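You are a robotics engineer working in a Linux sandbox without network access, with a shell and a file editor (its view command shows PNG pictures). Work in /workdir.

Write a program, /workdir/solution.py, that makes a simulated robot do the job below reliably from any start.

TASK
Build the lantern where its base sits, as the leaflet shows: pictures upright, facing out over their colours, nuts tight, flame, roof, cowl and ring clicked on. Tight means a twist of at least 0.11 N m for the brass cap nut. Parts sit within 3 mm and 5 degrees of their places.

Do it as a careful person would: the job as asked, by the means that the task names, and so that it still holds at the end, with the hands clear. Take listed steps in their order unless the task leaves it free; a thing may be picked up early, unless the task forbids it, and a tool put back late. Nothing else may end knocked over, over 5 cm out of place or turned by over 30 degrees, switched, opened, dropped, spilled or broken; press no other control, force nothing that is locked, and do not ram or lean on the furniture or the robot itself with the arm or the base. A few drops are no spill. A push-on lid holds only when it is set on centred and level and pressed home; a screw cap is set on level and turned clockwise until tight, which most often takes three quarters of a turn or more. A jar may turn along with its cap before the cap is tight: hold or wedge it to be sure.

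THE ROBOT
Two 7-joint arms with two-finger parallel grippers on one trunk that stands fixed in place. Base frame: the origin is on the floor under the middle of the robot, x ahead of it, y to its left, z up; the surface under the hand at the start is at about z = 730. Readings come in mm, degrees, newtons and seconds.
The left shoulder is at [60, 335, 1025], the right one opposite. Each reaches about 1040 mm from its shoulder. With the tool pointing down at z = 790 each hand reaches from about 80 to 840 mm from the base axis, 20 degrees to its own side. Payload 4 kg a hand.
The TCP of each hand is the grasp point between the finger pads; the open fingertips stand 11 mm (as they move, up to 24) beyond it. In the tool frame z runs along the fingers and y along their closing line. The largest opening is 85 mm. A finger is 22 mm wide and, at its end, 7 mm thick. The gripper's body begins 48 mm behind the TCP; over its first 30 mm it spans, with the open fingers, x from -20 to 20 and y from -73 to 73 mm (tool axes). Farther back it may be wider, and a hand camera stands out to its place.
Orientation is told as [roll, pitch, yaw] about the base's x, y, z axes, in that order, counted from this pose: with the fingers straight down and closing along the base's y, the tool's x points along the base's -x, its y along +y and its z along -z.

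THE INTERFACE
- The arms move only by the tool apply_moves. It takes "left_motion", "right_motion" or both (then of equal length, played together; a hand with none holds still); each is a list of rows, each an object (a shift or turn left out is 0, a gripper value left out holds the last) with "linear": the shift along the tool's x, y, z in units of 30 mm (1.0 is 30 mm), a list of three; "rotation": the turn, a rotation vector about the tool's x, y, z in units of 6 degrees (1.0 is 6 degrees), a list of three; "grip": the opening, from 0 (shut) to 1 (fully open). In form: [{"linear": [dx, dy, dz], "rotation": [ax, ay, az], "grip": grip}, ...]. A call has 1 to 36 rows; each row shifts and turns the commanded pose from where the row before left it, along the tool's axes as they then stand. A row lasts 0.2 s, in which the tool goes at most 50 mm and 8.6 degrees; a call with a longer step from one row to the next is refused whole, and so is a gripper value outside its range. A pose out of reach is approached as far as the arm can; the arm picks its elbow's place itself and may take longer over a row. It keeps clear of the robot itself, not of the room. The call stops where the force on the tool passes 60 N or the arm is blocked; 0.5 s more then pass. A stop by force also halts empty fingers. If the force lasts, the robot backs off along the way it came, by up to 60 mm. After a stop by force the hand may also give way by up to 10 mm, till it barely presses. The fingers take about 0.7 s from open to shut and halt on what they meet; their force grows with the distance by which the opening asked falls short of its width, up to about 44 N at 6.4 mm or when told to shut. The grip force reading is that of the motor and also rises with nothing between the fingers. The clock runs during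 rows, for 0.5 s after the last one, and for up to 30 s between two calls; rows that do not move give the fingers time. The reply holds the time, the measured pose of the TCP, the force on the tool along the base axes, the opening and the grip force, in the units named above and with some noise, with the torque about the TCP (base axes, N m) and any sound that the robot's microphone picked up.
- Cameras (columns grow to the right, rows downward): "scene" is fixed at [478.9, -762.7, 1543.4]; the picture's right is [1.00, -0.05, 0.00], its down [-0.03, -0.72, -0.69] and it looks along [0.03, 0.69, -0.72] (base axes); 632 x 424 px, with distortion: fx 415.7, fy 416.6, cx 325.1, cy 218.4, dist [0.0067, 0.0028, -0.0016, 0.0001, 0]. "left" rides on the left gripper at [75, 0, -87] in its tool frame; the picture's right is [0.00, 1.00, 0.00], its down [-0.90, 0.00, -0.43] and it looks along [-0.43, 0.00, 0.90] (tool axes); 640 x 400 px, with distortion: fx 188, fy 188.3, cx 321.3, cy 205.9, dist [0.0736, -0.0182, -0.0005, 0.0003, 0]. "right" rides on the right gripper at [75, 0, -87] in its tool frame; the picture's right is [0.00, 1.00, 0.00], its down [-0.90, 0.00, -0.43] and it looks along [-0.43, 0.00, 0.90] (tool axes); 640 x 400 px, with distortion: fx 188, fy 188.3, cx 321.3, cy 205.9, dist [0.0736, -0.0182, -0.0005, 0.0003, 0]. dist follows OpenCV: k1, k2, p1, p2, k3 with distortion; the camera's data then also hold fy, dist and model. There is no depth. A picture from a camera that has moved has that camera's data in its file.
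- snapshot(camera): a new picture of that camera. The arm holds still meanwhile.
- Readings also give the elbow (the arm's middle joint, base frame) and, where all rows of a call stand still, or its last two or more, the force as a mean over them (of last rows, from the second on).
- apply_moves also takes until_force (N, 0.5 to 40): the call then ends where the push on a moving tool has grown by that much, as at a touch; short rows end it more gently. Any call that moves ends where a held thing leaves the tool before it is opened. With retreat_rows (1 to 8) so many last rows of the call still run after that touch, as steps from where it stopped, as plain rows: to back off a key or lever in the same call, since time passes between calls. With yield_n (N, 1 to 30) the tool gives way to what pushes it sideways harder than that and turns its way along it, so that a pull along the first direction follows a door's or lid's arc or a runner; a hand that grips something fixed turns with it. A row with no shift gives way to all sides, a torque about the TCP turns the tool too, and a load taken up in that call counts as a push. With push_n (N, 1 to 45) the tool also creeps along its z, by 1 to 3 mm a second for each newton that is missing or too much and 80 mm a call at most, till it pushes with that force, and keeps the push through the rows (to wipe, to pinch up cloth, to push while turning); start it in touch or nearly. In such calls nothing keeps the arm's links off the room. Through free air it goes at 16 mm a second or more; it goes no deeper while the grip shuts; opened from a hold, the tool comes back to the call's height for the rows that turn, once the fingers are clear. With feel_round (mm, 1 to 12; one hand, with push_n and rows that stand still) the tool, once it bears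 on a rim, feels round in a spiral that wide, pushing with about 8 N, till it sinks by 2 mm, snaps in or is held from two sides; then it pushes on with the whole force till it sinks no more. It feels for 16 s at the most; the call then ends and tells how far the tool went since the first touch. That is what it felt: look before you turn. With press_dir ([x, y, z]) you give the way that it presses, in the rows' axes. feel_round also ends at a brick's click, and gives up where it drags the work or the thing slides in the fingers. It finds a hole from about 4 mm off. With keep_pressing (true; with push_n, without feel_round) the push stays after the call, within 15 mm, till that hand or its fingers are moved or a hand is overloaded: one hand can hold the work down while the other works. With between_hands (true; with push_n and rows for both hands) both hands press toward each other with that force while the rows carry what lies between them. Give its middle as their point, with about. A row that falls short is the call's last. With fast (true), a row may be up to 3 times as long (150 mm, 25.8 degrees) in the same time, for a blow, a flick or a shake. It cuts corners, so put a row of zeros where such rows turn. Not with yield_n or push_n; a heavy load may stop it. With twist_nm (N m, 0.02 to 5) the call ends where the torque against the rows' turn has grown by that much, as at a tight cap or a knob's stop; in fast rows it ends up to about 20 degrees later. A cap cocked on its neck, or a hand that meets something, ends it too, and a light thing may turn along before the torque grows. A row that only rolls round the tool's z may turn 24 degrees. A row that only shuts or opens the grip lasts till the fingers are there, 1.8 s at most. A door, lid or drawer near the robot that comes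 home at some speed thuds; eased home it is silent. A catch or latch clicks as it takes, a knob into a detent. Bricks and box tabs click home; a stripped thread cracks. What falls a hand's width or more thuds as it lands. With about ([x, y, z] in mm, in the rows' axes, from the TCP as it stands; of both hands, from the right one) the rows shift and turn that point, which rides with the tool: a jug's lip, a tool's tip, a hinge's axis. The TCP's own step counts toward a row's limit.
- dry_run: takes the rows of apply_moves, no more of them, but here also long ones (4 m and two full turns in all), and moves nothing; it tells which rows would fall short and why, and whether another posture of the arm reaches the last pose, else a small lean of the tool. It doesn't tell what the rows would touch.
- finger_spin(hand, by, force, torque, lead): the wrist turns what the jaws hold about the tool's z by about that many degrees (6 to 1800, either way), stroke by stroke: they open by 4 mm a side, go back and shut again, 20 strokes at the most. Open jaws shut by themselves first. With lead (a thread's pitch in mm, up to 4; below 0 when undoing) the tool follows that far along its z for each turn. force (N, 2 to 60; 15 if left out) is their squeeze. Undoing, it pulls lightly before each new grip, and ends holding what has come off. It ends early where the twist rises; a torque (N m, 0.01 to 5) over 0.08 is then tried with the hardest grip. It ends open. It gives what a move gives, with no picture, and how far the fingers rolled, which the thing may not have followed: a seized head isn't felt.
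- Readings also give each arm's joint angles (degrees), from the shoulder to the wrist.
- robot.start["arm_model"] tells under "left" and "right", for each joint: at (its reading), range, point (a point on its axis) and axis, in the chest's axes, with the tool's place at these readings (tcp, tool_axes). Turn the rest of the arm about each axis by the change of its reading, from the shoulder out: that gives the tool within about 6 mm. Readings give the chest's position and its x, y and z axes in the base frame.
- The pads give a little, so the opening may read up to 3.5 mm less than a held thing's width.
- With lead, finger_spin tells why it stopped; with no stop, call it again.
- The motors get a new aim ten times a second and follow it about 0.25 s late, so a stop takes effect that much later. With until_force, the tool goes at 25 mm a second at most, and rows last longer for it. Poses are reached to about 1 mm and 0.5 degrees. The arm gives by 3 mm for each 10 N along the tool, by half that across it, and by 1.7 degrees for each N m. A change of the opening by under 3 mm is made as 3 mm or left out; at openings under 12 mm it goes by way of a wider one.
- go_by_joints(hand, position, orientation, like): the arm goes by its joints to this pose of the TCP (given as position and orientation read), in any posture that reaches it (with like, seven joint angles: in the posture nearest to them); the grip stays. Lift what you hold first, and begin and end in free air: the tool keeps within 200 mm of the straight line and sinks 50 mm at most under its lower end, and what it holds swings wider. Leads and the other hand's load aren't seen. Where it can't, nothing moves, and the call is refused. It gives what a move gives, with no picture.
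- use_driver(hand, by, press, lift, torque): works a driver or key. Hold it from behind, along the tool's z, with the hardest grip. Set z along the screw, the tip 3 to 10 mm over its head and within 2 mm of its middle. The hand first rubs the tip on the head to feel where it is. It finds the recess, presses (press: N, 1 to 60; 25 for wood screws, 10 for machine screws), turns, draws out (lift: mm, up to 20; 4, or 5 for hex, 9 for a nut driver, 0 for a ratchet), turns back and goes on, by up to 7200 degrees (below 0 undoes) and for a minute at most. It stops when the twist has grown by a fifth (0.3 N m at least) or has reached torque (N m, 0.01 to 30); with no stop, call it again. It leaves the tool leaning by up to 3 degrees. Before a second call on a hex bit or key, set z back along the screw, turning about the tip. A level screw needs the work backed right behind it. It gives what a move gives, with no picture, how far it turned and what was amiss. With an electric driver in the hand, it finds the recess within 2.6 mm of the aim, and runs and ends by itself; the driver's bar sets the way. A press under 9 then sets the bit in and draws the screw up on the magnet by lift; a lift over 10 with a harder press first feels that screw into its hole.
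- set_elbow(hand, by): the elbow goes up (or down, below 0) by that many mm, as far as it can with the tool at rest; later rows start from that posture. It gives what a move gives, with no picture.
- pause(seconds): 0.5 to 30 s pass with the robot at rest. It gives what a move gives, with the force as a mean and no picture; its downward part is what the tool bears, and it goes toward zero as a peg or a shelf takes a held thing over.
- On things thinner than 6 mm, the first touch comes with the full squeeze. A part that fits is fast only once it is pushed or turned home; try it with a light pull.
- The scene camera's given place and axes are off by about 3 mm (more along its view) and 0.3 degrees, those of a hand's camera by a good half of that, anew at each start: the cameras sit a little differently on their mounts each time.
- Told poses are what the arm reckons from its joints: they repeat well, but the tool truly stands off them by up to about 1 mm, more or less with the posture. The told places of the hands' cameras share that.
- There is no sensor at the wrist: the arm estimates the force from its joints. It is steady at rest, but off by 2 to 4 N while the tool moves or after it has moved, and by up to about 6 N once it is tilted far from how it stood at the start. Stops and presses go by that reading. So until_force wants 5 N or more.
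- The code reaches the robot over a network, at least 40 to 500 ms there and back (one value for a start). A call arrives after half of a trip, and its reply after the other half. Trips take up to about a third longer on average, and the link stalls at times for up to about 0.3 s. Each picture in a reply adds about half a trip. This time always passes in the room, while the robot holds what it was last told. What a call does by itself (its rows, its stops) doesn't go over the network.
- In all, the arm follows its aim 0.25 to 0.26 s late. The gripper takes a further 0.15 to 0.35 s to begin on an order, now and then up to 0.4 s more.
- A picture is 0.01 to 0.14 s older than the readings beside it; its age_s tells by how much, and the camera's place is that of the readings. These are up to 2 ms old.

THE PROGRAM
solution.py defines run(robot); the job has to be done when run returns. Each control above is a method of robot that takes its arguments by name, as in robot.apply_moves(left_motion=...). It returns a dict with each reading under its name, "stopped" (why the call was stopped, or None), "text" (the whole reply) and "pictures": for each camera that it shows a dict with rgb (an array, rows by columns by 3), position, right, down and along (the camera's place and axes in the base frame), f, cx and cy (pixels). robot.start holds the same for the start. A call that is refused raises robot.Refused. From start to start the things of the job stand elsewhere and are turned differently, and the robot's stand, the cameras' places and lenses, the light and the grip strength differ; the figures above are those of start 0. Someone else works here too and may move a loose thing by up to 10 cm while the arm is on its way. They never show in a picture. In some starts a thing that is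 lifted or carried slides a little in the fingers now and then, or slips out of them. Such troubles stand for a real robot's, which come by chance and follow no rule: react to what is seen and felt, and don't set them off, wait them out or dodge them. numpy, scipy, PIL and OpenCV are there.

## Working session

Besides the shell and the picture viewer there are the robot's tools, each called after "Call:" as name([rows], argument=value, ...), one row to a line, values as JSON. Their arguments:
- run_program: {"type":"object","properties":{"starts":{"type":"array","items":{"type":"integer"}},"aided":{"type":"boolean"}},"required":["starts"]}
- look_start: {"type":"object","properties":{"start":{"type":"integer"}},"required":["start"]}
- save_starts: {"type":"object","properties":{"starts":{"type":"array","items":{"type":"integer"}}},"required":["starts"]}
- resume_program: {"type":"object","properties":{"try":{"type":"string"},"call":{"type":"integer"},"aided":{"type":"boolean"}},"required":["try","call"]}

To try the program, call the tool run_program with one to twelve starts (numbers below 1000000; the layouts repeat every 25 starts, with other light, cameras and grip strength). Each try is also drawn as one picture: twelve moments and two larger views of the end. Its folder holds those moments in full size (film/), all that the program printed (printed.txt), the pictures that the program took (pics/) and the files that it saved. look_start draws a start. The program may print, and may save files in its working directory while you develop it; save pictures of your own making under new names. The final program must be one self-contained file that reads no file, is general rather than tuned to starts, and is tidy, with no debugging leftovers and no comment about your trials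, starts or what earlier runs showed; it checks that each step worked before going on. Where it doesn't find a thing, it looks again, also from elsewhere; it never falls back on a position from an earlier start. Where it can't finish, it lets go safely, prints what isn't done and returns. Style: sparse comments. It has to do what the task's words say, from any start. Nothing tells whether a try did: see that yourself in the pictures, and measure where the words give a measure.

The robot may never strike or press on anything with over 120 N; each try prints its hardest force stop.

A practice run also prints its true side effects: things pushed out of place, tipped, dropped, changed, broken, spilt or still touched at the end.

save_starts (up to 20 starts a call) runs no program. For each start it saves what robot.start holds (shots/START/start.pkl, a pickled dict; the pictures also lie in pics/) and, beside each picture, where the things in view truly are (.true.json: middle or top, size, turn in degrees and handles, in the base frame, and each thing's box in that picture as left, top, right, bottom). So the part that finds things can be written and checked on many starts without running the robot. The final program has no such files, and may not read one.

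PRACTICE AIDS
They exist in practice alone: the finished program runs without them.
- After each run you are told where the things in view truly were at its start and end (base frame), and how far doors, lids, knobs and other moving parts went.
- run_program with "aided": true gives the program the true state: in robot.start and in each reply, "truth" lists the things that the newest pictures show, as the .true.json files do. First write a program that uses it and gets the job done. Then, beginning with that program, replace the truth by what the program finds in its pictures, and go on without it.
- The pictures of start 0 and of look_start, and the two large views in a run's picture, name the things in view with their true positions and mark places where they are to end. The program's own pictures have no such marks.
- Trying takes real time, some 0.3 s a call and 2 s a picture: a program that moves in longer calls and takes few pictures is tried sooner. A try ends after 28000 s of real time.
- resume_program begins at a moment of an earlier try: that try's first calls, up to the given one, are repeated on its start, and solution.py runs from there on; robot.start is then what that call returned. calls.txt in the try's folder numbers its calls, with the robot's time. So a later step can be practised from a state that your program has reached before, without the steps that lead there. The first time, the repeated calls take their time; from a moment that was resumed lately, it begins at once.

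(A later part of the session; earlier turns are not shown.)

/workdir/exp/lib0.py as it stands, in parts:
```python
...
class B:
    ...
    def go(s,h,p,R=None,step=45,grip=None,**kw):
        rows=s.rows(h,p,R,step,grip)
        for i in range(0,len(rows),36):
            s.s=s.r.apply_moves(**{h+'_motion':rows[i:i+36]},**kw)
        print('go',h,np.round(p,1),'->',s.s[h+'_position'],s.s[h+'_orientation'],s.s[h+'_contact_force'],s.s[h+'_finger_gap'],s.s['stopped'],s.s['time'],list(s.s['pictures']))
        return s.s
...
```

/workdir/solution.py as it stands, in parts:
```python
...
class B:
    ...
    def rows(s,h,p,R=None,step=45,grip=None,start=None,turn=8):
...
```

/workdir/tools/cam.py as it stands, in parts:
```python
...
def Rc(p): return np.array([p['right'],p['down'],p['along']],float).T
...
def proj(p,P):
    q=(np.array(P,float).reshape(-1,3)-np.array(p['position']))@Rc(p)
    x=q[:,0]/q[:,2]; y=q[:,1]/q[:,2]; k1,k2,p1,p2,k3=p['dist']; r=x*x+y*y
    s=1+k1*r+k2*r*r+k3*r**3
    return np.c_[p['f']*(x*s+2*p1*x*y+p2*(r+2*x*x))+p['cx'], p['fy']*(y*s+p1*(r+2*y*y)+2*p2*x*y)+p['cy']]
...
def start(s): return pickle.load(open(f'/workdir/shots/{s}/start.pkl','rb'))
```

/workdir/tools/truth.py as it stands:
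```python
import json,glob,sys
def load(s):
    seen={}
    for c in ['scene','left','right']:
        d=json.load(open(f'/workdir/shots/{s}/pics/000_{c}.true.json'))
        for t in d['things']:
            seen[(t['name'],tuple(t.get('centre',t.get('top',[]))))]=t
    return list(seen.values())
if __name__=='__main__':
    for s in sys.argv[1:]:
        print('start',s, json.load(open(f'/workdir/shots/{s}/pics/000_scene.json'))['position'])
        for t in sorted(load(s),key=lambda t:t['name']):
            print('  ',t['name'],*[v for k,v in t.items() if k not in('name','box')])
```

View /tmp/m.png

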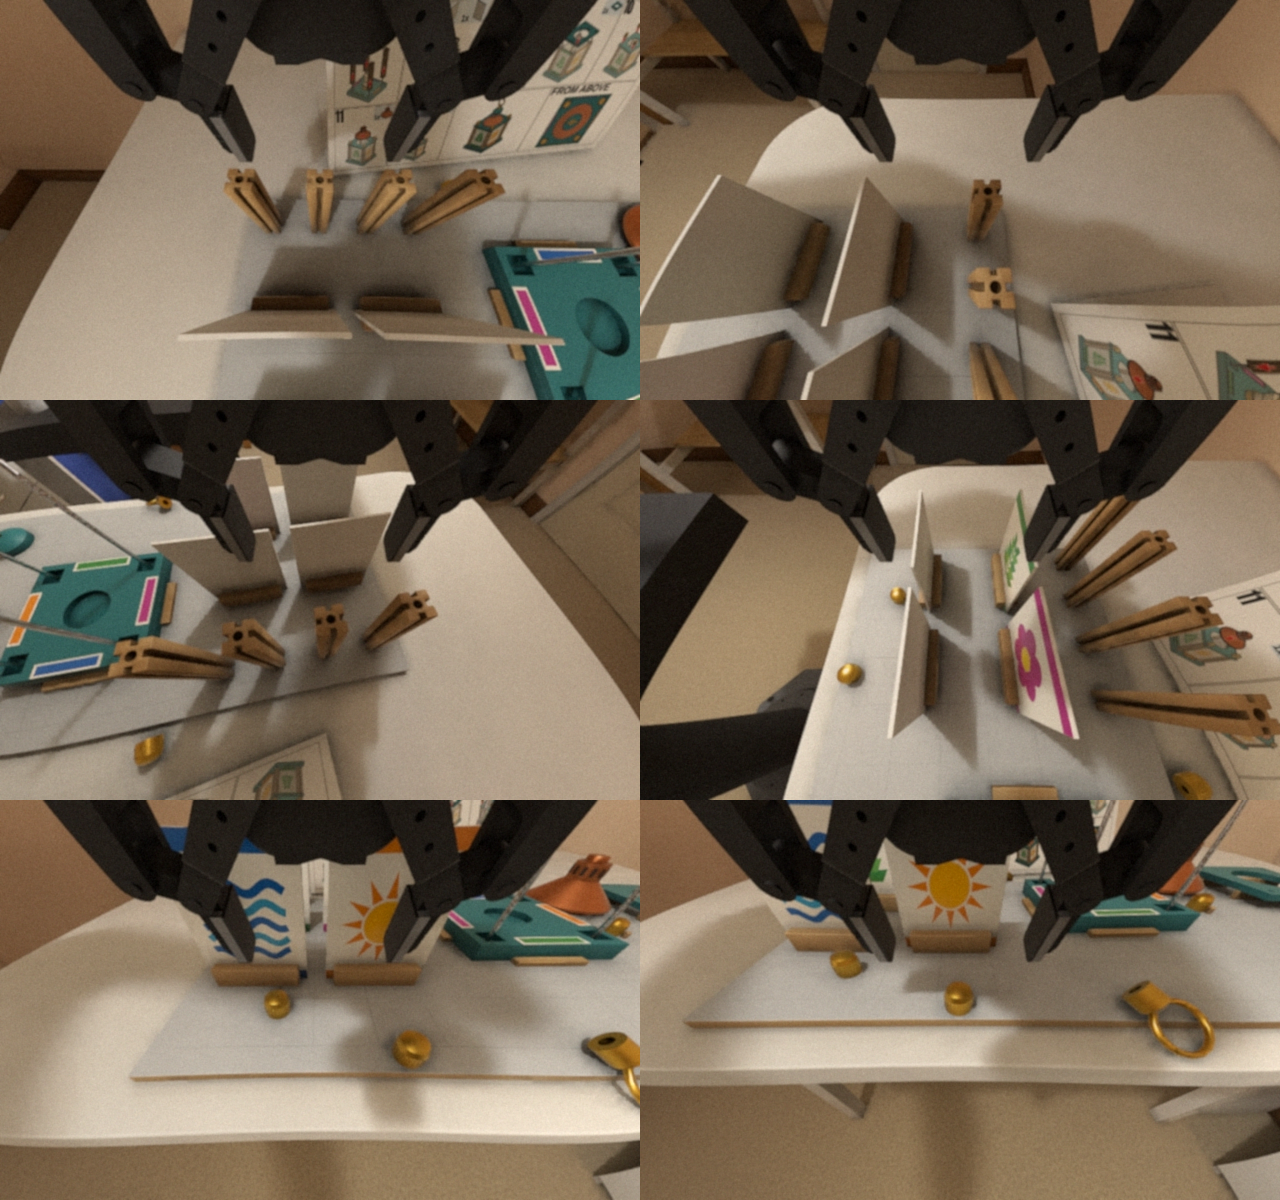

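View /tmp/m2.png

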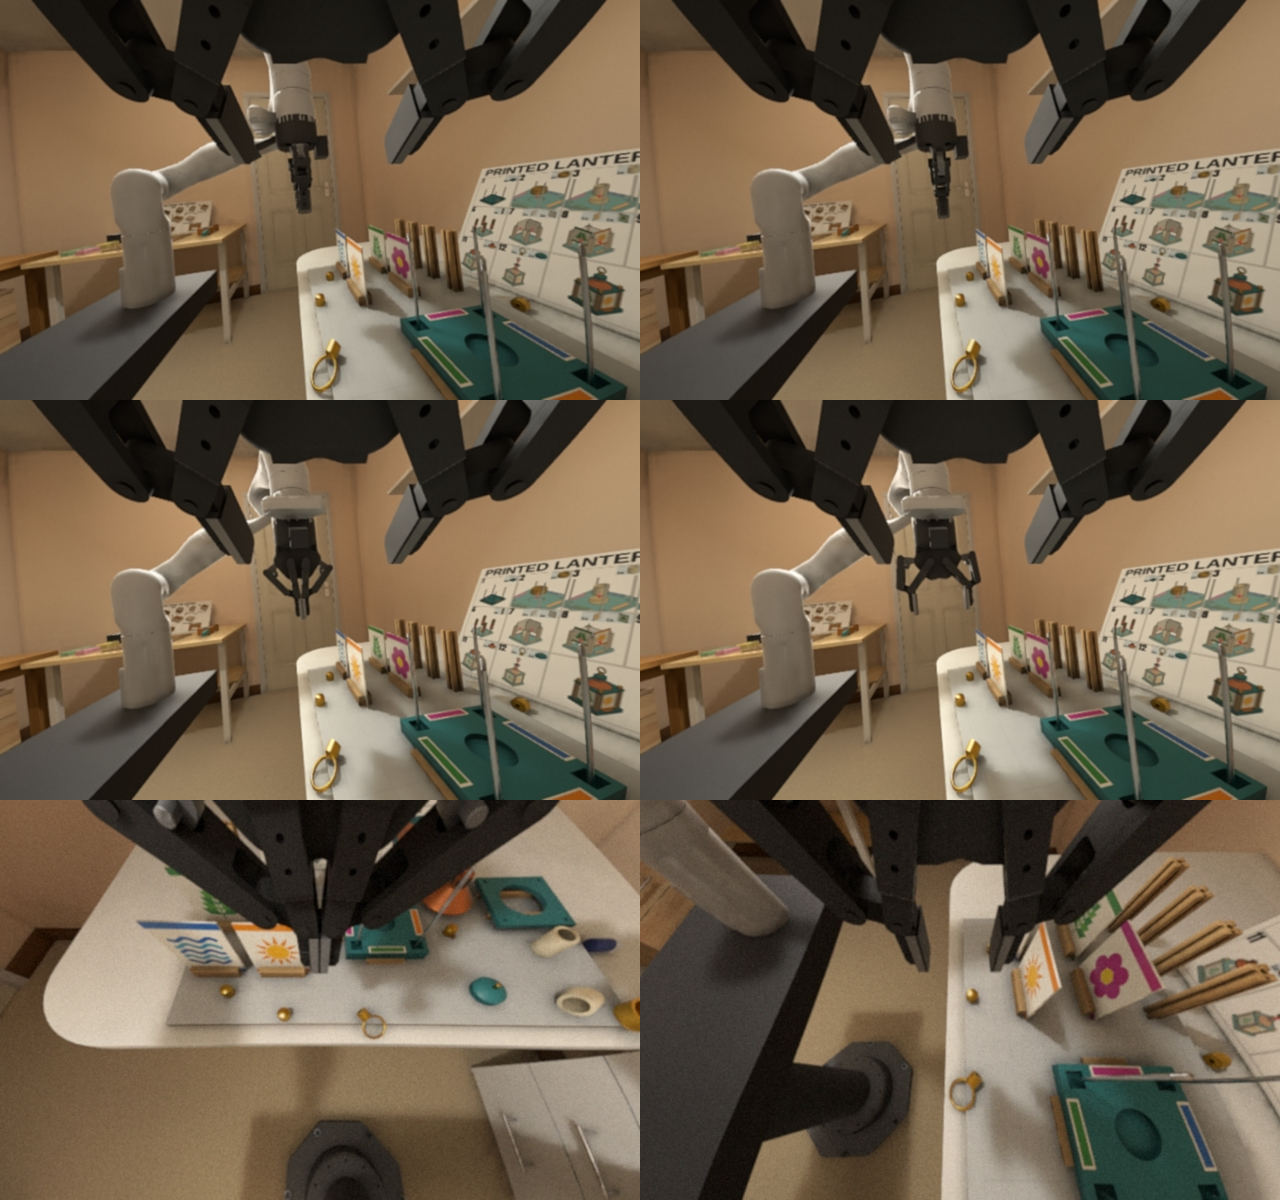

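```bash
cd /workdir; cat >> tools/cam.py <<'E'
def ortho(p,z,x0,x1,y0,y1,res):
    xs=np.arange(x1,x0,-res); ys=np.arange(y1,y0,-res)
    X,Y=np.meshgrid(xs,ys,indexing='ij')
    uv=proj(p,np.c_[X.ravel(),Y.ravel(),np.full(X.size,z)]).astype(np.float32).reshape(*X.shape,2)
    return cv2.remap(p['rgb'],uv[...,0],uv[...,1],cv2.INTER_CUBIC)
def tile(L,n):
    L=list(L); 
    while len(L)%n: L.append(np.zeros_like(L[0]))
    return np.vstack([np.hstack(L[i:i+n]) for i in range(0,len(L),n)])
def show(im,f='/tmp/m.png'): cv2.imwrite(f,np.ascontiguousarray(im[:,:,::-1]))
E
python3 - <<'E'
import sys; sys.path.insert(0,'tools')
from cam import *; from truth import load
L=[]
for s in range(25):
    y0=[t for t in load(s) if t['name']=='top frame'][0]['centre'][1]+310
    im=ortho(start(s)['pictures']['scene'],745,400,870,y0-540,y0+400,1.9)
    cv2.putText(im,str(s),(5,20),0,0.7,(255,0,0),2); L.append(im)
show(tile(L[1:13],3)); show(tile(L[13:],3),'/tmp/m2.png')
E
```

```text
(no output)
```

View /tmp/m.png

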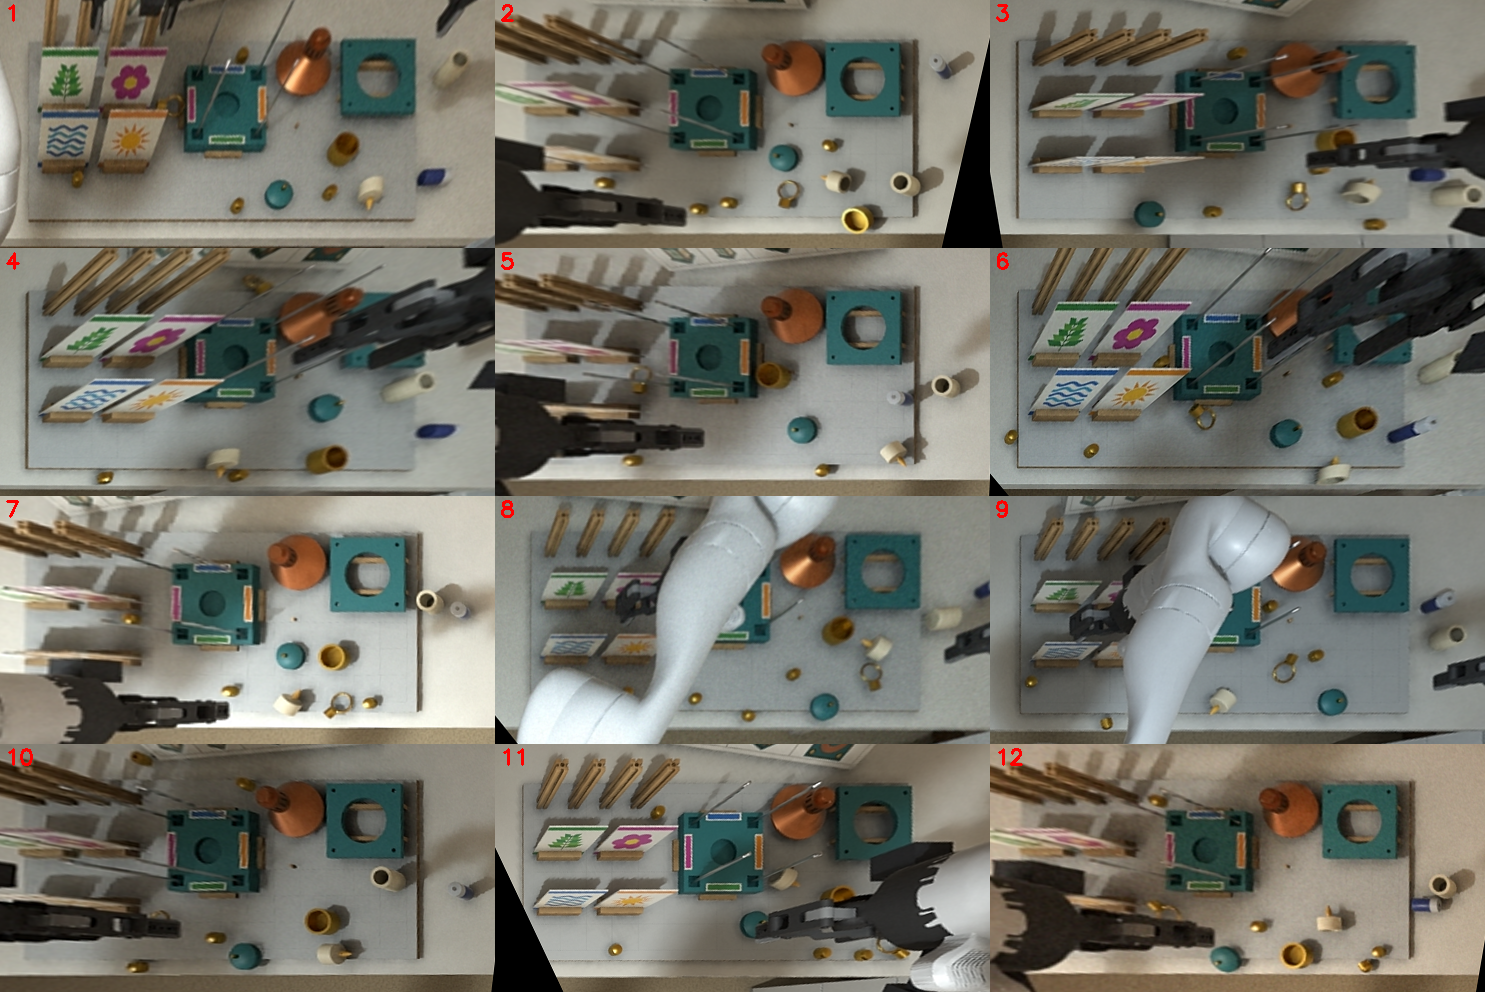

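View /tmp/m2.png

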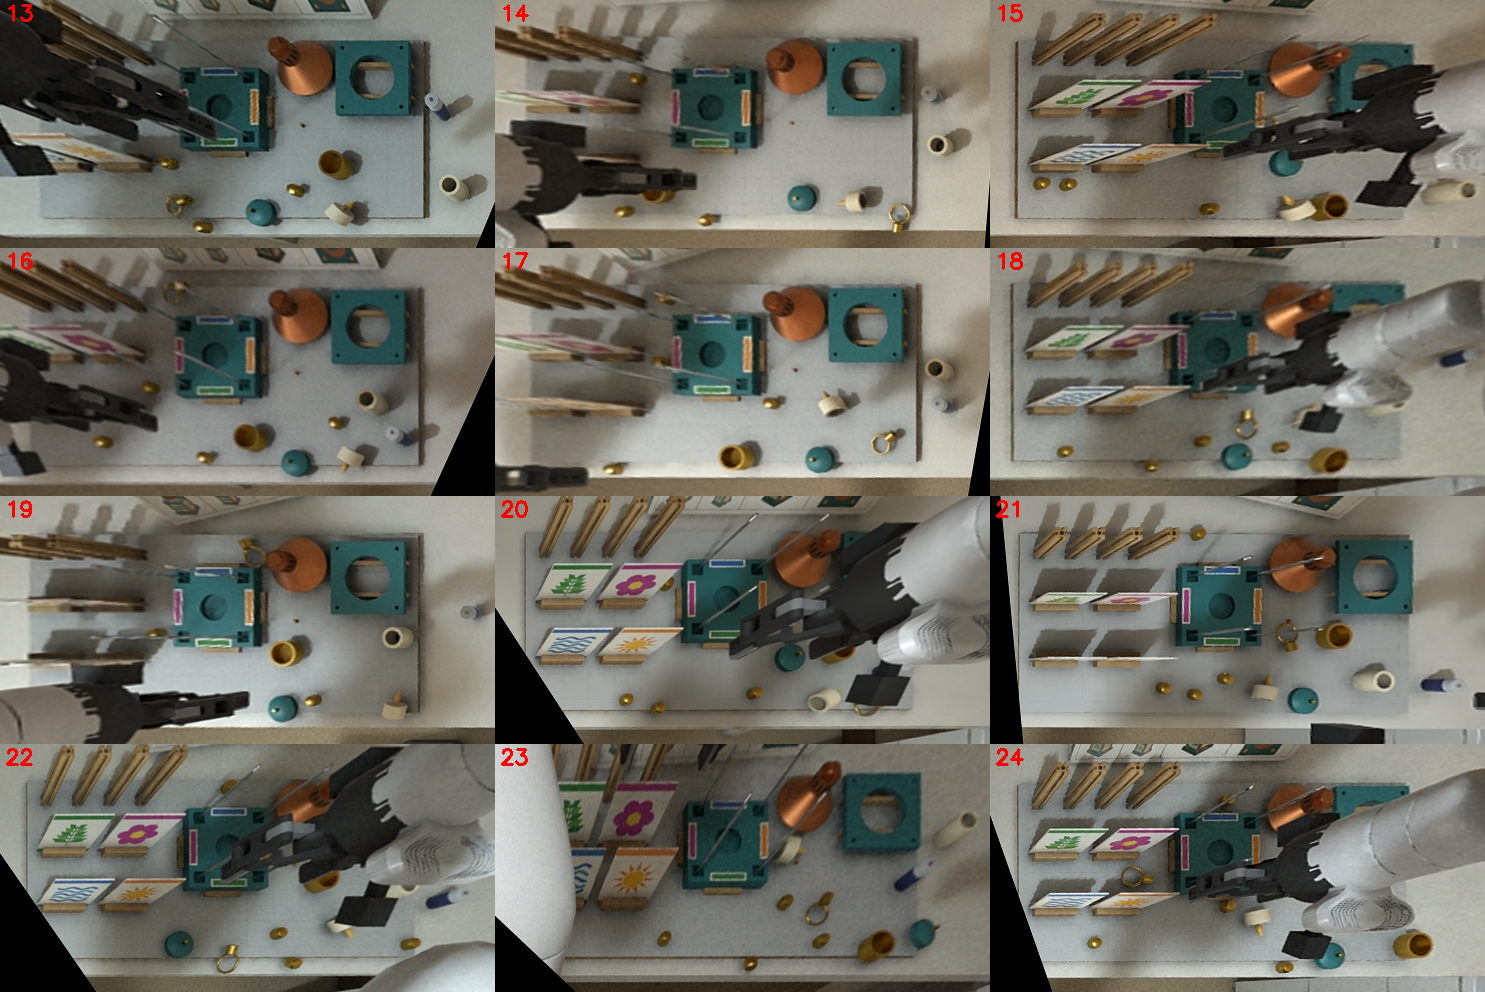

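```bash
cd /workdir
cat > exp/lib1.py <<'E'
import numpy as np, cv2, pickle, os, time
from scipy.spatial.transform import Rotation as Rot
R0=np.diag([-1.,1,-1])
SH={'left':np.array([60,335,1025.]),'right':np.array([60,-335,1025.])}
def rpy(r,p,y): return Rot.from_euler('xyz',[r,p,y],degrees=True).as_matrix()@R0
def rv(v): return Rot.from_rotvec(np.radians(v)).as_matrix()
def ori(yaw,tilt=0,roll=0):
    "tilt>0: camera goes under"
    return rv([0,0,yaw])@rv([0,-tilt,0])@rv([roll,0,0])@R0
def split(R):
    z=R[:,2]; ax=np.cross([0,0,-1.],z); s=np.linalg.norm(ax)
    t=ax/max(s,1e-9)*np.degrees(np.arctan2(s,-z[2])); M=rv(t).T@R@R0
    return t,np.degrees(np.arctan2(M[1,0],M[0,0]))
def unyaw(h,p,R):
    w=p-309.5*R[:,2]-SH[h]; az=np.degrees(np.arctan2(w[1],w[0])); t,y=split(R)
    return t,(y-az)%360+az
class B:
    def __init__(s,robot):
        s.r=robot; s.s=robot.start
        if 'left_position' not in s.s: s.s=robot.pause(seconds=0.5)
        s.aim={h:s.pose(h) for h in SH}
    def pose(s,h): return np.array(s.s[h+'_position'],float), rpy(*s.s[h+'_orientation'])
    def log(s,h,tag):
        r=s.s; ex=[l for l in r['text'].split('\n') if not l.startswith(('time','left_','right_','chest','left joints','right joints'))]
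        print(tag,h,'->',r[h+'_position'],r[h+'_orientation'],'F',r[h+'_contact_force'],'M',r[h+'_moment'],'g',r[h+'_finger_gap'],r[h+'_grasp_force'],[int(q) for q in r[h+'_joint angles']],r['time'],ex)
    def follow(s,h,poses,grip=None,**kw):
        p0,Ra=s.aim[h]; rows=[]
        for p,R in poses:
            rows.append({'linear':list(Ra.T@(p-p0)/30),'rotation':list(np.degrees(Rot.from_matrix(Ra.T@R).as_rotvec())/6)}); p0,Ra=p,R
            if grip is not None: rows[-1]['grip']=grip/85
        for i in range(0,len(rows),36):
            s.s=s.r.apply_moves(**{h+'_motion':rows[i:i+36]},**kw)
            if s.s['stopped']: break
        s.aim[h]=(p0,Ra)
        if s.s['stopped'] or np.linalg.norm(s.pose(h)[0]-p0)>3.5 or 'push_n' in kw: s.aim[h]=s.pose(h); print('  reset',end=' ')
        s.log(h,'go %s'%np.round(p0,1))
        return s.s
    def go(s,h,p,R=None,step=45,grip=None,**kw):
        p0,Ra=s.aim[h]; p=np.array(p,float)
        if R is None: R=Ra
        t0,y0=unyaw(h,p0,Ra); t1,y1=unyaw(h,p,R)
        n=int(max(1,np.ceil(np.linalg.norm(p-p0)/step),np.ceil((abs(y1-y0)+np.linalg.norm(t1-t0))/8.3)))
        return s.follow(h,[(p0+(p-p0)*u,rv(t0+(t1-t0)*u)@rv([0,0,y0+(y1-y0)*u])@R0) for u in np.arange(1,n+1)/n],grip,**kw)
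    def rel(s,h,d,**kw): return s.go(h,s.aim[h][0]+np.array(d,float),**kw)
    def settle(s,h,p,R):
        for i in range(3):
            if np.linalg.norm(s.pose(h)[0]-p)<0.45 and np.degrees(Rot.from_matrix(s.pose(h)[1].T@R).magnitude())<0.25: break
            s.aim[h]=s.pose(h); s.follow(h,[(np.array(p,float),R)]*2)
        s.aim[h]=(np.array(p,float),R)
    def joints(s,h,p,R):
        p=np.array(p,float); w=p-309.5*R[:,2]-SH[h]; az=np.degrees(np.arctan2(w[1],w[0])); t,y=unyaw(h,p,R)
        q7=180-(y-az); sg=1 if h=='left' else -1
        s.s=s.r.go_by_joints(hand=h,position=list(p),orientation=list(Rot.from_matrix(R@R0).as_euler('xyz',degrees=True)),like=[-az*sg,30,0,80,0,70,q7*sg])
        s.aim[h]=s.pose(h); s.log(h,'joints')
    def grip(s,h,g):
        s.s=s.r.apply_moves(**{h+'_motion':[{'grip':g/85}]}); s.log(h,'grip %s'%g)
    def snap(s,c,name=None):
        r=s.r.snapshot(camera=c); p=r['pictures'][c]
        if c!='scene': p['tool']=s.pose(c); p['gap']=s.s[c+'_finger_gap']
        p['truth']=r.get('truth'); p['side']=c
        if name: pickle.dump(p,open(name+'.pkl','wb'))
        return p
    def still(s,h): s.s=s.r.pause(seconds=0.5)
    def view(s,h,name,target,yaw,tilt,dist,off=10):
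        R=ori(yaw,tilt); d=R@np.array([-np.sin(np.radians(off)),0,np.cos(np.radians(off))])
        p=np.array(target)-dist*d-R@[75,0,-87]
        s.go(h,p,R); s.still(h); s.snap(h,name)
    def truth(s,name):
        print('   TRUTH',[(t['centre'],t['yaw'],t['tilt']) for t in s.s['truth'] if name in t['name']])
E
cat > exp/e3.py <<'E'
def run(robot):
    b=B(robot)
    b.joints('left',[400,450,1000],ori(180)); b.joints('right',[450,-300,1000],ori(180))
    h='right'
    for i,(p,yaw,t) in enumerate([((575,-30,930),180,0),((630,-30,930),180,-25),((650,-105,930),270,0),((640,30,930),90,15),((660,-10,950),60,20)]):
        b.go(h,p,ori(yaw,t)); b.still(h); b.snap(h,f'cal_r{i}')
    b.go(h,(560,-200,930),ori(180))
    b.view(h,'roofA',(738,-170,780),190,-50,130,0)
    b.view(h,'frameA',(715,-310,759),180,-10,150,0)
    b.go(h,(600,-300,880),ori(180))
    b.view(h,'roofT',(738,-170,800),180,0,140,0)
    for n,(x,y,z) in dict(body=(605,-315,770),bat=(612,-425,750),cup=(473,-390,755),flame=(500,-310,765),cowl=(514,-180,760),nut=(641,-156,750)).items():
        b.go(h,(x-75,y,830),ori(180)); b.view(h,n+'T',(x,y,z),180,0,125,0); b.rel(h,(0,0,30))
    b.go(h,(500,-400,900),ori(90,30))
    b.view(h,'bodyS',(605,-315,765),60,40,135,20)
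    b.view(h,'cupS',(473,-390,755),90,35,125,20)
    b.rel(h,(0,0,60))
    b.view(h,'cowlS',(514,-180,755),90,35,125,20)
    b.rel(h,(0,0,40))
    b.view(h,'nutS',(641,-156,755),50,35,125,20)
    b.view(h,'roofS',(738,-170,790),45,45,150,20)
    b.go(h,(560,-200,900),ori(70,40)); b.still(h); b.snap(h,'rodsA')
    b.go(h,(650,-130,900),ori(90,55)); b.still(h); b.snap(h,'rodsB')
    b.go(h,(400,-450,1000),ori(180))
    h='left'
    for i,(p,yaw,t) in enumerate([((575,-30,930),180,0),((630,-30,930),180,-25),((650,45,930),90,0),((640,-90,930),270,20),((660,-50,950),300,25)]):
        b.go(h,p,ori(yaw,t)); b.still(h); b.snap(h,f'cal_l{i}')
    b.go(h,(600,200,930),ori(180))
    b.view(h,'postT',(760,250,865),180,0,110,0)
    b.go(h,(612,220,900),ori(270)); b.still(h); b.snap(h,'racks')
    b.go(h,(450,100,900),ori(180))
    b.view(h,'ringT',(449,13,745),180,0,100,0)
    b.rel(h,(0,0,80))
    b.view(h,'nutL',(473,157,750),180,0,70,0)
    b.rel(h,(0,0,120))
E
cat exp/lib1.py exp/e3.py > solution.py
```

```text
(no output)
```

Call:
run_program(starts=[0], aided=true)

```text
start 0: the program ran to its end; ended at 181 s after 114 calls; force stops 0; side effects: none; picture: runs/006_start0/film.png
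truly, at the start (base frame, mm): candle cup middle [473.0, -390.0, 750.0], turned 27.0 degrees; candle body middle [605.0, -315.0, 759.0], turned 180.0 degrees; battery middle [612.0, -425.0, 743.0], turned 1.0 degrees; grooved post middle [760.0, 310.0, 802.0], turned -90.0 degrees; grooved post middle [760.0, 250.0, 802.0], turned -90.0 degrees; grooved post middle [760.0, 190.0, 802.0], turned -90.0 degrees; grooved post middle [760.0, 130.0, 802.0], turned -90.0 degrees; leaf panel middle [665.0, 280.0, 797.0], turned -90.0 degrees; sun panel middle [560.0, 165.0, 797.0], turned -90.0 degrees; wave panel middle [560.0, 280.0, 797.0], turned -90.0 degrees; flower panel middle [665.0, 165.0, 797.0], turned -90.0 degrees; top frame middle [715.0, -310.0, 755.0], turned -90.0 degrees; flame top middle [500.0, -310.0, 758.0], turned 18.0 degrees; brass cap nut middle [821.0, 60.0, 740.0], turned -74.0 degrees; brass cap nut middle [515.0, 256.0, 749.0], turned -169.0 degrees; brass cap nut middle [473.0, 157.0, 749.0], turned 22.0 degrees
truly, at the end (base frame, mm): candle cup middle [473.0, -390.0, 750.0], turned 27.0 degrees; candle body middle [605.0, -315.0, 759.0], turned 180.0 degrees; battery middle [612.0, -425.0, 743.0], turned 1.0 degrees; grooved post middle [760.0, 310.0, 802.0], turned -90.0 degrees; grooved post middle [760.0, 250.0, 802.0], turned -90.0 degrees; grooved post middle [760.0, 190.0, 802.0], turned -90.0 degrees; grooved post middle [760.0, 130.0, 802.0], turned -90.0 degrees; leaf panel middle [665.0, 280.0, 797.0], turned -90.0 degrees; sun panel middle [560.0, 165.0, 797.0], turned -90.0 degrees; wave panel middle [560.0, 280.0, 797.0], turned -90.0 degrees; flower panel middle [665.0, 165.0, 797.0], turned -90.0 degrees; top frame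 middle [728.0, -335.0, 755.0], turned -67.0 degrees; flame top middle [502.0, -309.0, 758.0], turned 33.0 degrees; brass cap nut middle [821.0, 60.0, 740.0], turned -74.0 degrees; brass cap nut middle [515.0, 256.0, 749.0], turned -169.0 degrees; brass cap nut middle [473.0, 157.0, 749.0], turned 22.0 degrees
2 0.1 [-15, 34, -11, 106, -52, 42, -63] 119.6 []
go [ 650. -130.  900.] right -> [650.8, -130.2, 898.9] [0.0, -54.9, 89.9] F [-2.6, 0.8, -3.8] M [0.35, -0.44, -0.14] g 85.2 0.0 [-13, 56, -16, 72, -46, 65, -61] 123.5 []
go [ 400. -450. 1000.] right -> [399.6, -449.5, 1000.0] [0.1, 0.1, 179.6] F [-0.2, 0.4, -1.2] M [-0.18, -0.2, 0.15] g 85.2 0.0 [-31, 10, -14, 103, 3, 65, 15] 130.0 []
go [575. -30. 930.] left -> [574.7, -30.7, 928.1] [-0.2, -0.2, -180.0] F [-1.1, 0.8, -0.2] M [-0.25, -0.04, -0.04] g 85.2 0.0 [26, 51, -21, 50, 17, 80, -43] 133.2 []
go [630. -30. 930.] left -> [629.9, -30.3, 928.5] [-0.1, 24.7, -179.8] F [-1.2, 1.7, -1.0] M [-0.48, -0.05, -0.17] g 85.2 0.0 [32, 43, -13, 71, 32, 51, -58] 136.6 []
go [650.  45. 930.] left -> [649.8, 46.0, 928.6] [0.1, 0.0, 90.0] F [-0.6, -0.5, -2.1] M [-0.02, -0.05, -0.04] g 85.2 0.1 [14, 58, -38, 40, 31, 88, 51] 142.0 []
go [640. -90. 930.] left -> [640.3, -89.3, 928.6] [-0.1, -20.0, -89.9] F [-0.4, -0.1, -0.1] M [-0.06, -0.03, 0.14] g 85.2 0.0 [23, 56, -15, 41, -4, 72, -120] 149.7 []
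go [660. -50. 950.] left -> [660.0, -49.0, 948.2] [0.2, -24.9, -60.0] F [1.4, -0.2, -1.0] M [-0.14, 0.1, -0.06] g 85.2 0.1 [21, 45, -10, 62, -6, 51, -144] 153.8 []
go [600. 200. 930.] left -> [599.7, 200.5, 928.3] [0.1, 0.0, -180.0] F [0.2, 0.6, -1.4] M [-0.16, 0.08, 0.0] g 85.2 0.0 [-3, 43, -33, 72, 23, 71, -29] 160.1 []
go [685. 250. 888.] left -> [685.1, 251.0, 886.6] [0.1, -0.2, -179.8] F [0.1, 0.7, 0.2] M [-0.22, 0.13, 0.04] g 85.2 0.1 [-4, 55, -30, 54, 25, 76, -20] 161.6 []
go [612. 220. 900.] left -> [611.6, 220.7, 898.5] [0.2, 0.0, -89.8] F [-0.8, 0.5, -0.9] M [-0.15, -0.03, 0.01] g 85.2 0.1 [5, 41, -10, 73, 7, 65, -106] 166.4 []
go [450. 100. 900.] left -> [449.7, 100.9, 899.0] [-0.4, -0.1, 179.6] F [0.1, 0.1, -1.3] M [0.02, 0.08, 0.1] g 85.2 0.0 [6, 33, -36, 96, 23, 57, -50] 171.2 []
go [374.  13. 758.] left -> [373.2, 14.8, 756.5] [-0.1, 0.0, 179.9] F [-0.5, 1.7, -1.5] M [-0.31, -0.01, 0.05] g 85.2 0.1 [27, 45, -26, 106, 32, 35, -74] 173.1 []
go [374.  13. 838.] left -> [373.7, 14.8, 836.6] [0.1, 0.1, 179.8] F [-0.1, 1.2, -1.1] M [-0.25, 0.1, 0.0] g 85.2 0.0 [23, 38, -32, 103, 27, 46, -69] 176.0 []
go [398. 157. 733.] left -> [397.7, 158.8, 732.1] [0.2, -0.1, 179.8] F [-0.7, 0.5, 0.9] M [-0.12, -0.09, -0.08] g 85.2 0.0 [10, 44, -22, 119, 40, 23, -64] 177.6 []
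go [398. 157. 853.] left -> [397.1, 158.5, 852.6] [0.0, 0.2, 179.8] F [-0.6, 0.1, -0.4] M [-0.17, -0.01, -0.03] g 85.2 0.1 [0, 30, -36, 114, 26, 42, -52] 180.9 []
```

```bash
cd /workdir; head -2 runs/006_start0/printed.txt | cut -c1-400; grep -n reset runs/006_start0/printed.txt | cut -c1-330
cat >> tools/cam.py <<'E'
def pk(run,n):
    import glob
    return pickle.load(open(glob.glob(f'/workdir/runs/{run:03d}_*')[0]+f'/{n}.pkl','rb'))
def crop(p,P,half,size=400):
    u,v=proj(p,P)[0]; s=size/(2*half)
    M=np.array([[s,0,size/2-s*u],[0,s,size/2-s*v]])
    return cv2.warpAffine(p['rgb'],M,(size,size),flags=cv2.INTER_CUBIC),M
E
python3 - <<'E'
import sys; sys.path.insert(0,'tools')
from cam import *
L=[]
for n,P,hf in [('roofA',(738,-170,780),90),('roofS',(738,-170,780),80),('roofT',(738,-170,780),70),('bodyS',(605,-315,760),50),('cupS',(473,-390,750),50),('cowlS',(514,-180,755),50),('nutS',(641,-156,750),35),('flameT',(500,-310,758),50),('batT',(612,-425,745),50),('bodyT',(605,-315,760),40),('ringT',(449,13,745),70),('nutL',(473,157,750),40)]:
    im=crop(pk(6,n),P,hf,360)[0][::-1,::-1].copy(); cv2.putText(im,n,(5,20),0,0.7,(255,0,0),2); L.append(im)
show(tile(L,4))
show(tile([pk(6,n)['rgb'][::-1,::-1] for n in ['rodsA','rodsB','cal_l0','racks']],2),'/tmp/m2.png')
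E
```

```text
joints left -> [399.8, 449.6, 1000.3] [0.1, 0.1, 180.0] F [-0.4, -0.4, -1.0] M [-0.03, -0.08, 0.06] g 85.2 0.1 [-34, 11, -17, 103, 3, 65, 15] 7.3 []
joints right -> [449.9, -299.9, 999.8] [0.0, 0.1, -180.0] F [-0.1, 0.8, 0.6] M [-0.23, -0.09, 0.02] g 85.2 0.2 [-10, 15, -19, 98, 5, 67, -9] 15.8 []
9:  reset go [ 658.1 -184.1  750.2] right -> [658.2, -183.2, 754.3] [0.0, 50.2, -169.8] F [-3.4, 1.5, 5.4] M [-0.03, -0.11, -0.2] g 85.6 1.2 [32, 57, 23, 119, 7, -44, -26] 47.2 []
10:  reset go [ 630.2 -310.   808. ] right -> [629.3, -310.8, 804.4] [-0.1, 9.8, -180.0] F [-0.7, 0.5, 0.0] M [0.07, -0.25, -0.07] g 85.2 0.0 [-10, 46, -20, 89, 24, 38, -21] 51.6 []
```

View /tmp/m.png

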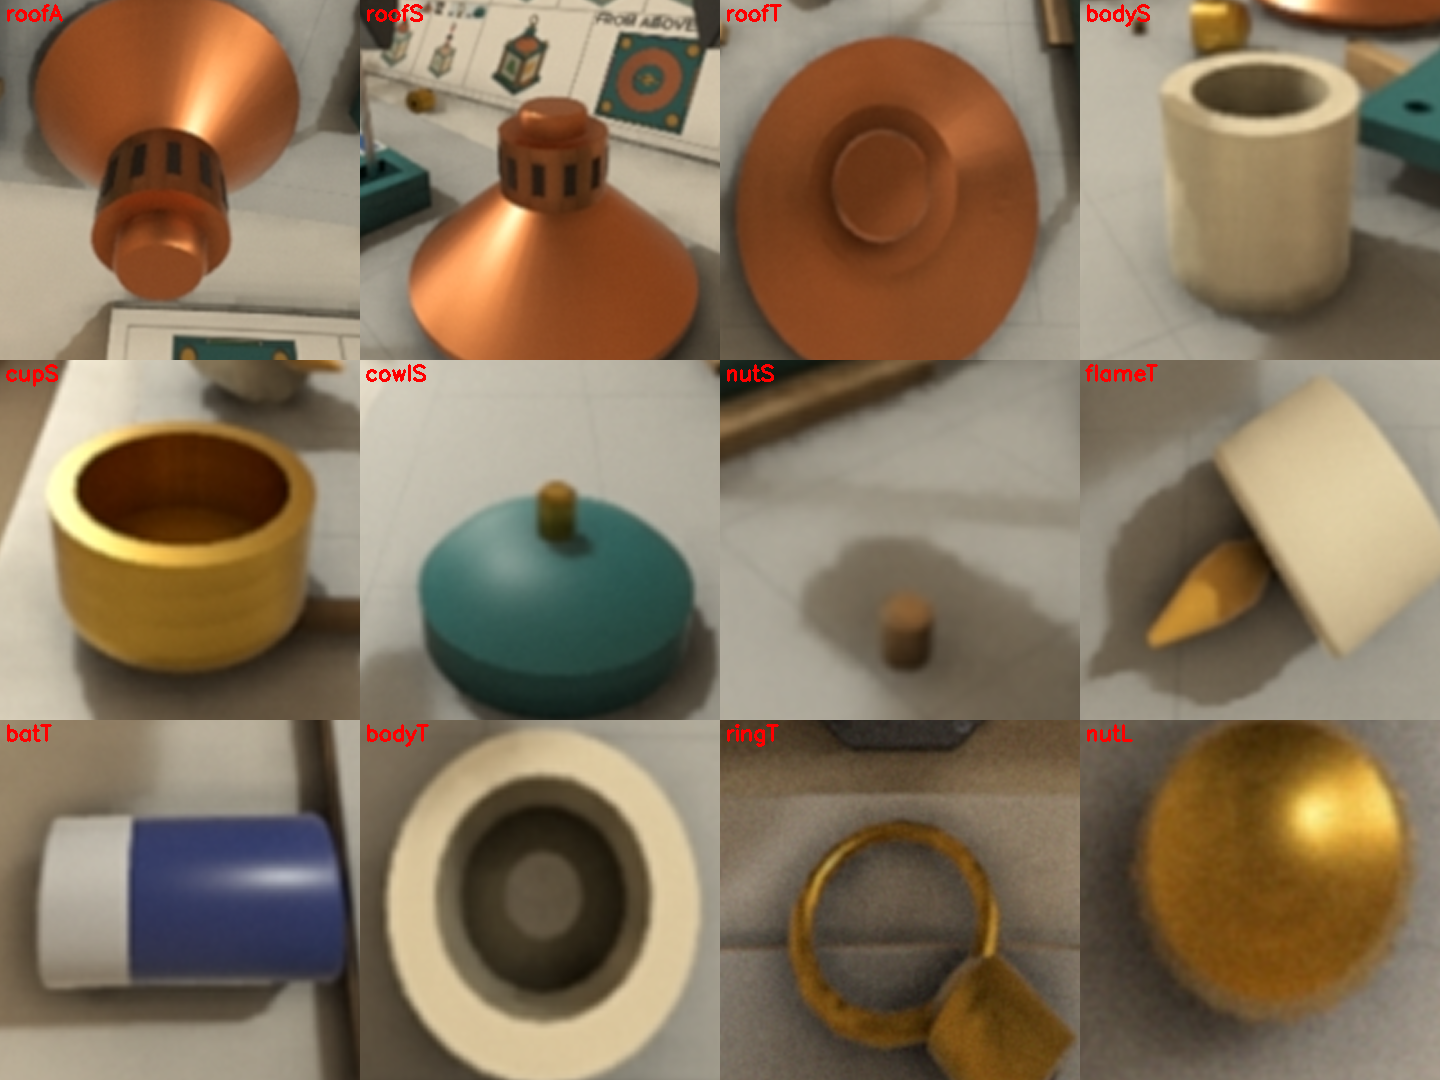

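View /tmp/m2.png

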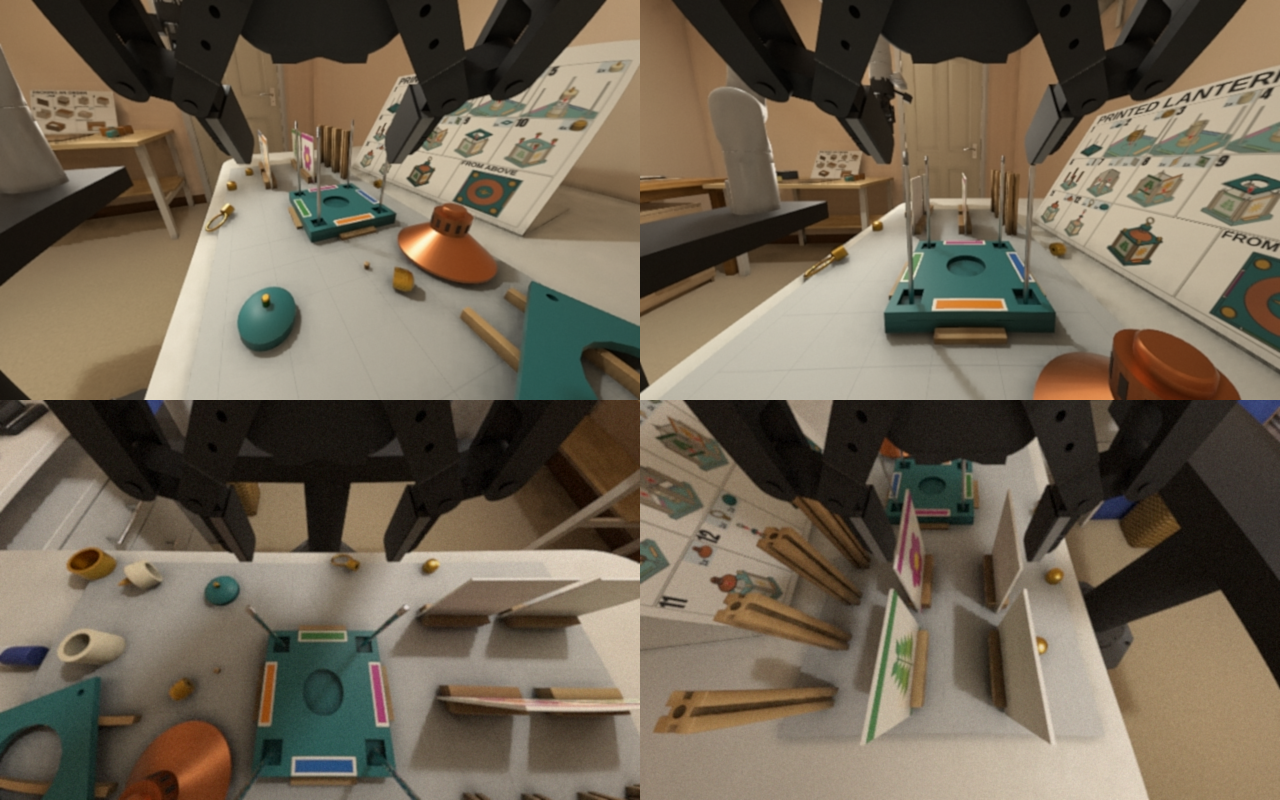

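```bash
cd /workdir; cat > tools/cal0.py <<'E'
import sys; sys.path.insert(0,'/workdir/tools')
from cam import *
from scipy.optimize import least_squares
from scipy.spatial.transform import Rotation as Rot
from scipy import ndimage as ndi
def edges(p,P,T,L):
    a=proj(p,P); t=proj(p,P+0.1*T)-a; t/=np.linalg.norm(t,axis=1)[:,None]; n=np.c_[-t[:,1],t[:,0]]
    d=np.arange(-L-2,L+2.01,0.25)
    if 'fl' not in p: p['fl']=p['rgb'].astype(np.float32)
    pr=0
    for k in(-1,0,1):
        uv=(a[:,None]+d[None,:,None]*n[:,None]+k*t[:,None]).astype(np.float32)
        pr=pr+cv2.remap(p['fl'],uv[...,0],uv[...,1],cv2.INTER_CUBIC)/3
    g=np.linalg.norm(ndi.gaussian_filter1d(pr,3,axis=1,order=1),axis=2)*4
    g2=g[:,8:-8]; i=g2.argmax(1)+8; r=np.arange(len(i))
    y0,y1,y2=g[r,i-1],g[r,i],g[r,i+1]
    ok=(y1>=y0)&(y1>=y2)&(y1>5)&(a[:,0]>8)&(a[:,0]<632)&(a[:,1]>8)&(a[:,1]<392)
    off=d[i]+0.25*0.5*(y0-y2)/np.minimum(y0-2*y1+y2,-1e-6)
    return a+n*np.where(ok,off,0)[:,None],n,ok
def adj(p,c):
    q=dict(p); R=Rc(p); q['position']=p['position']+R@c[:3]; R=R@Rot.from_rotvec(np.radians(c[3:])).as_matrix()
    q['right'],q['down'],q['along']=R.T; return q
def rect(x0,x1,y0,y1,nx,ny):
    P=[];T=[]
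    for u in np.linspace(0.2,0.8,nx):
        for y in(y0,y1): P.append((x0+(x1-x0)*u,y,0)); T.append((1,0,0))
    for u in np.linspace(0.1,0.9,ny):
        for x in(x0,x1): P.append((x,y0+(y1-y0)*u,0)); T.append((0,1,0))
    return np.array(P,float),np.array(T,float)
def marks(g):
    P,T=rect(g[0],g[1],-g[2],g[2],3,14)
    Rs=[Rot.from_euler('z',90*k,degrees=True).as_matrix() for k in range(4)]
    return np.vstack([P@R.T for R in Rs]),np.vstack([T@R.T for R in Rs])
if __name__=='__main__':
    L=[]
    for n in['cal_r0','cal_r1','cal_r3','cal_l0','cal_l1','cal_l3']:
        im=ortho(pk(6,n),759,560,740,-120,60,0.4)
        for k in range(0,450,25): im[k,::3]=(255,255,0); im[::3,k]=(255,255,0)
        L.append(im)
    show(tile(L,3))
E
python3 tools/cal0.py
```

```text
(no output)
```

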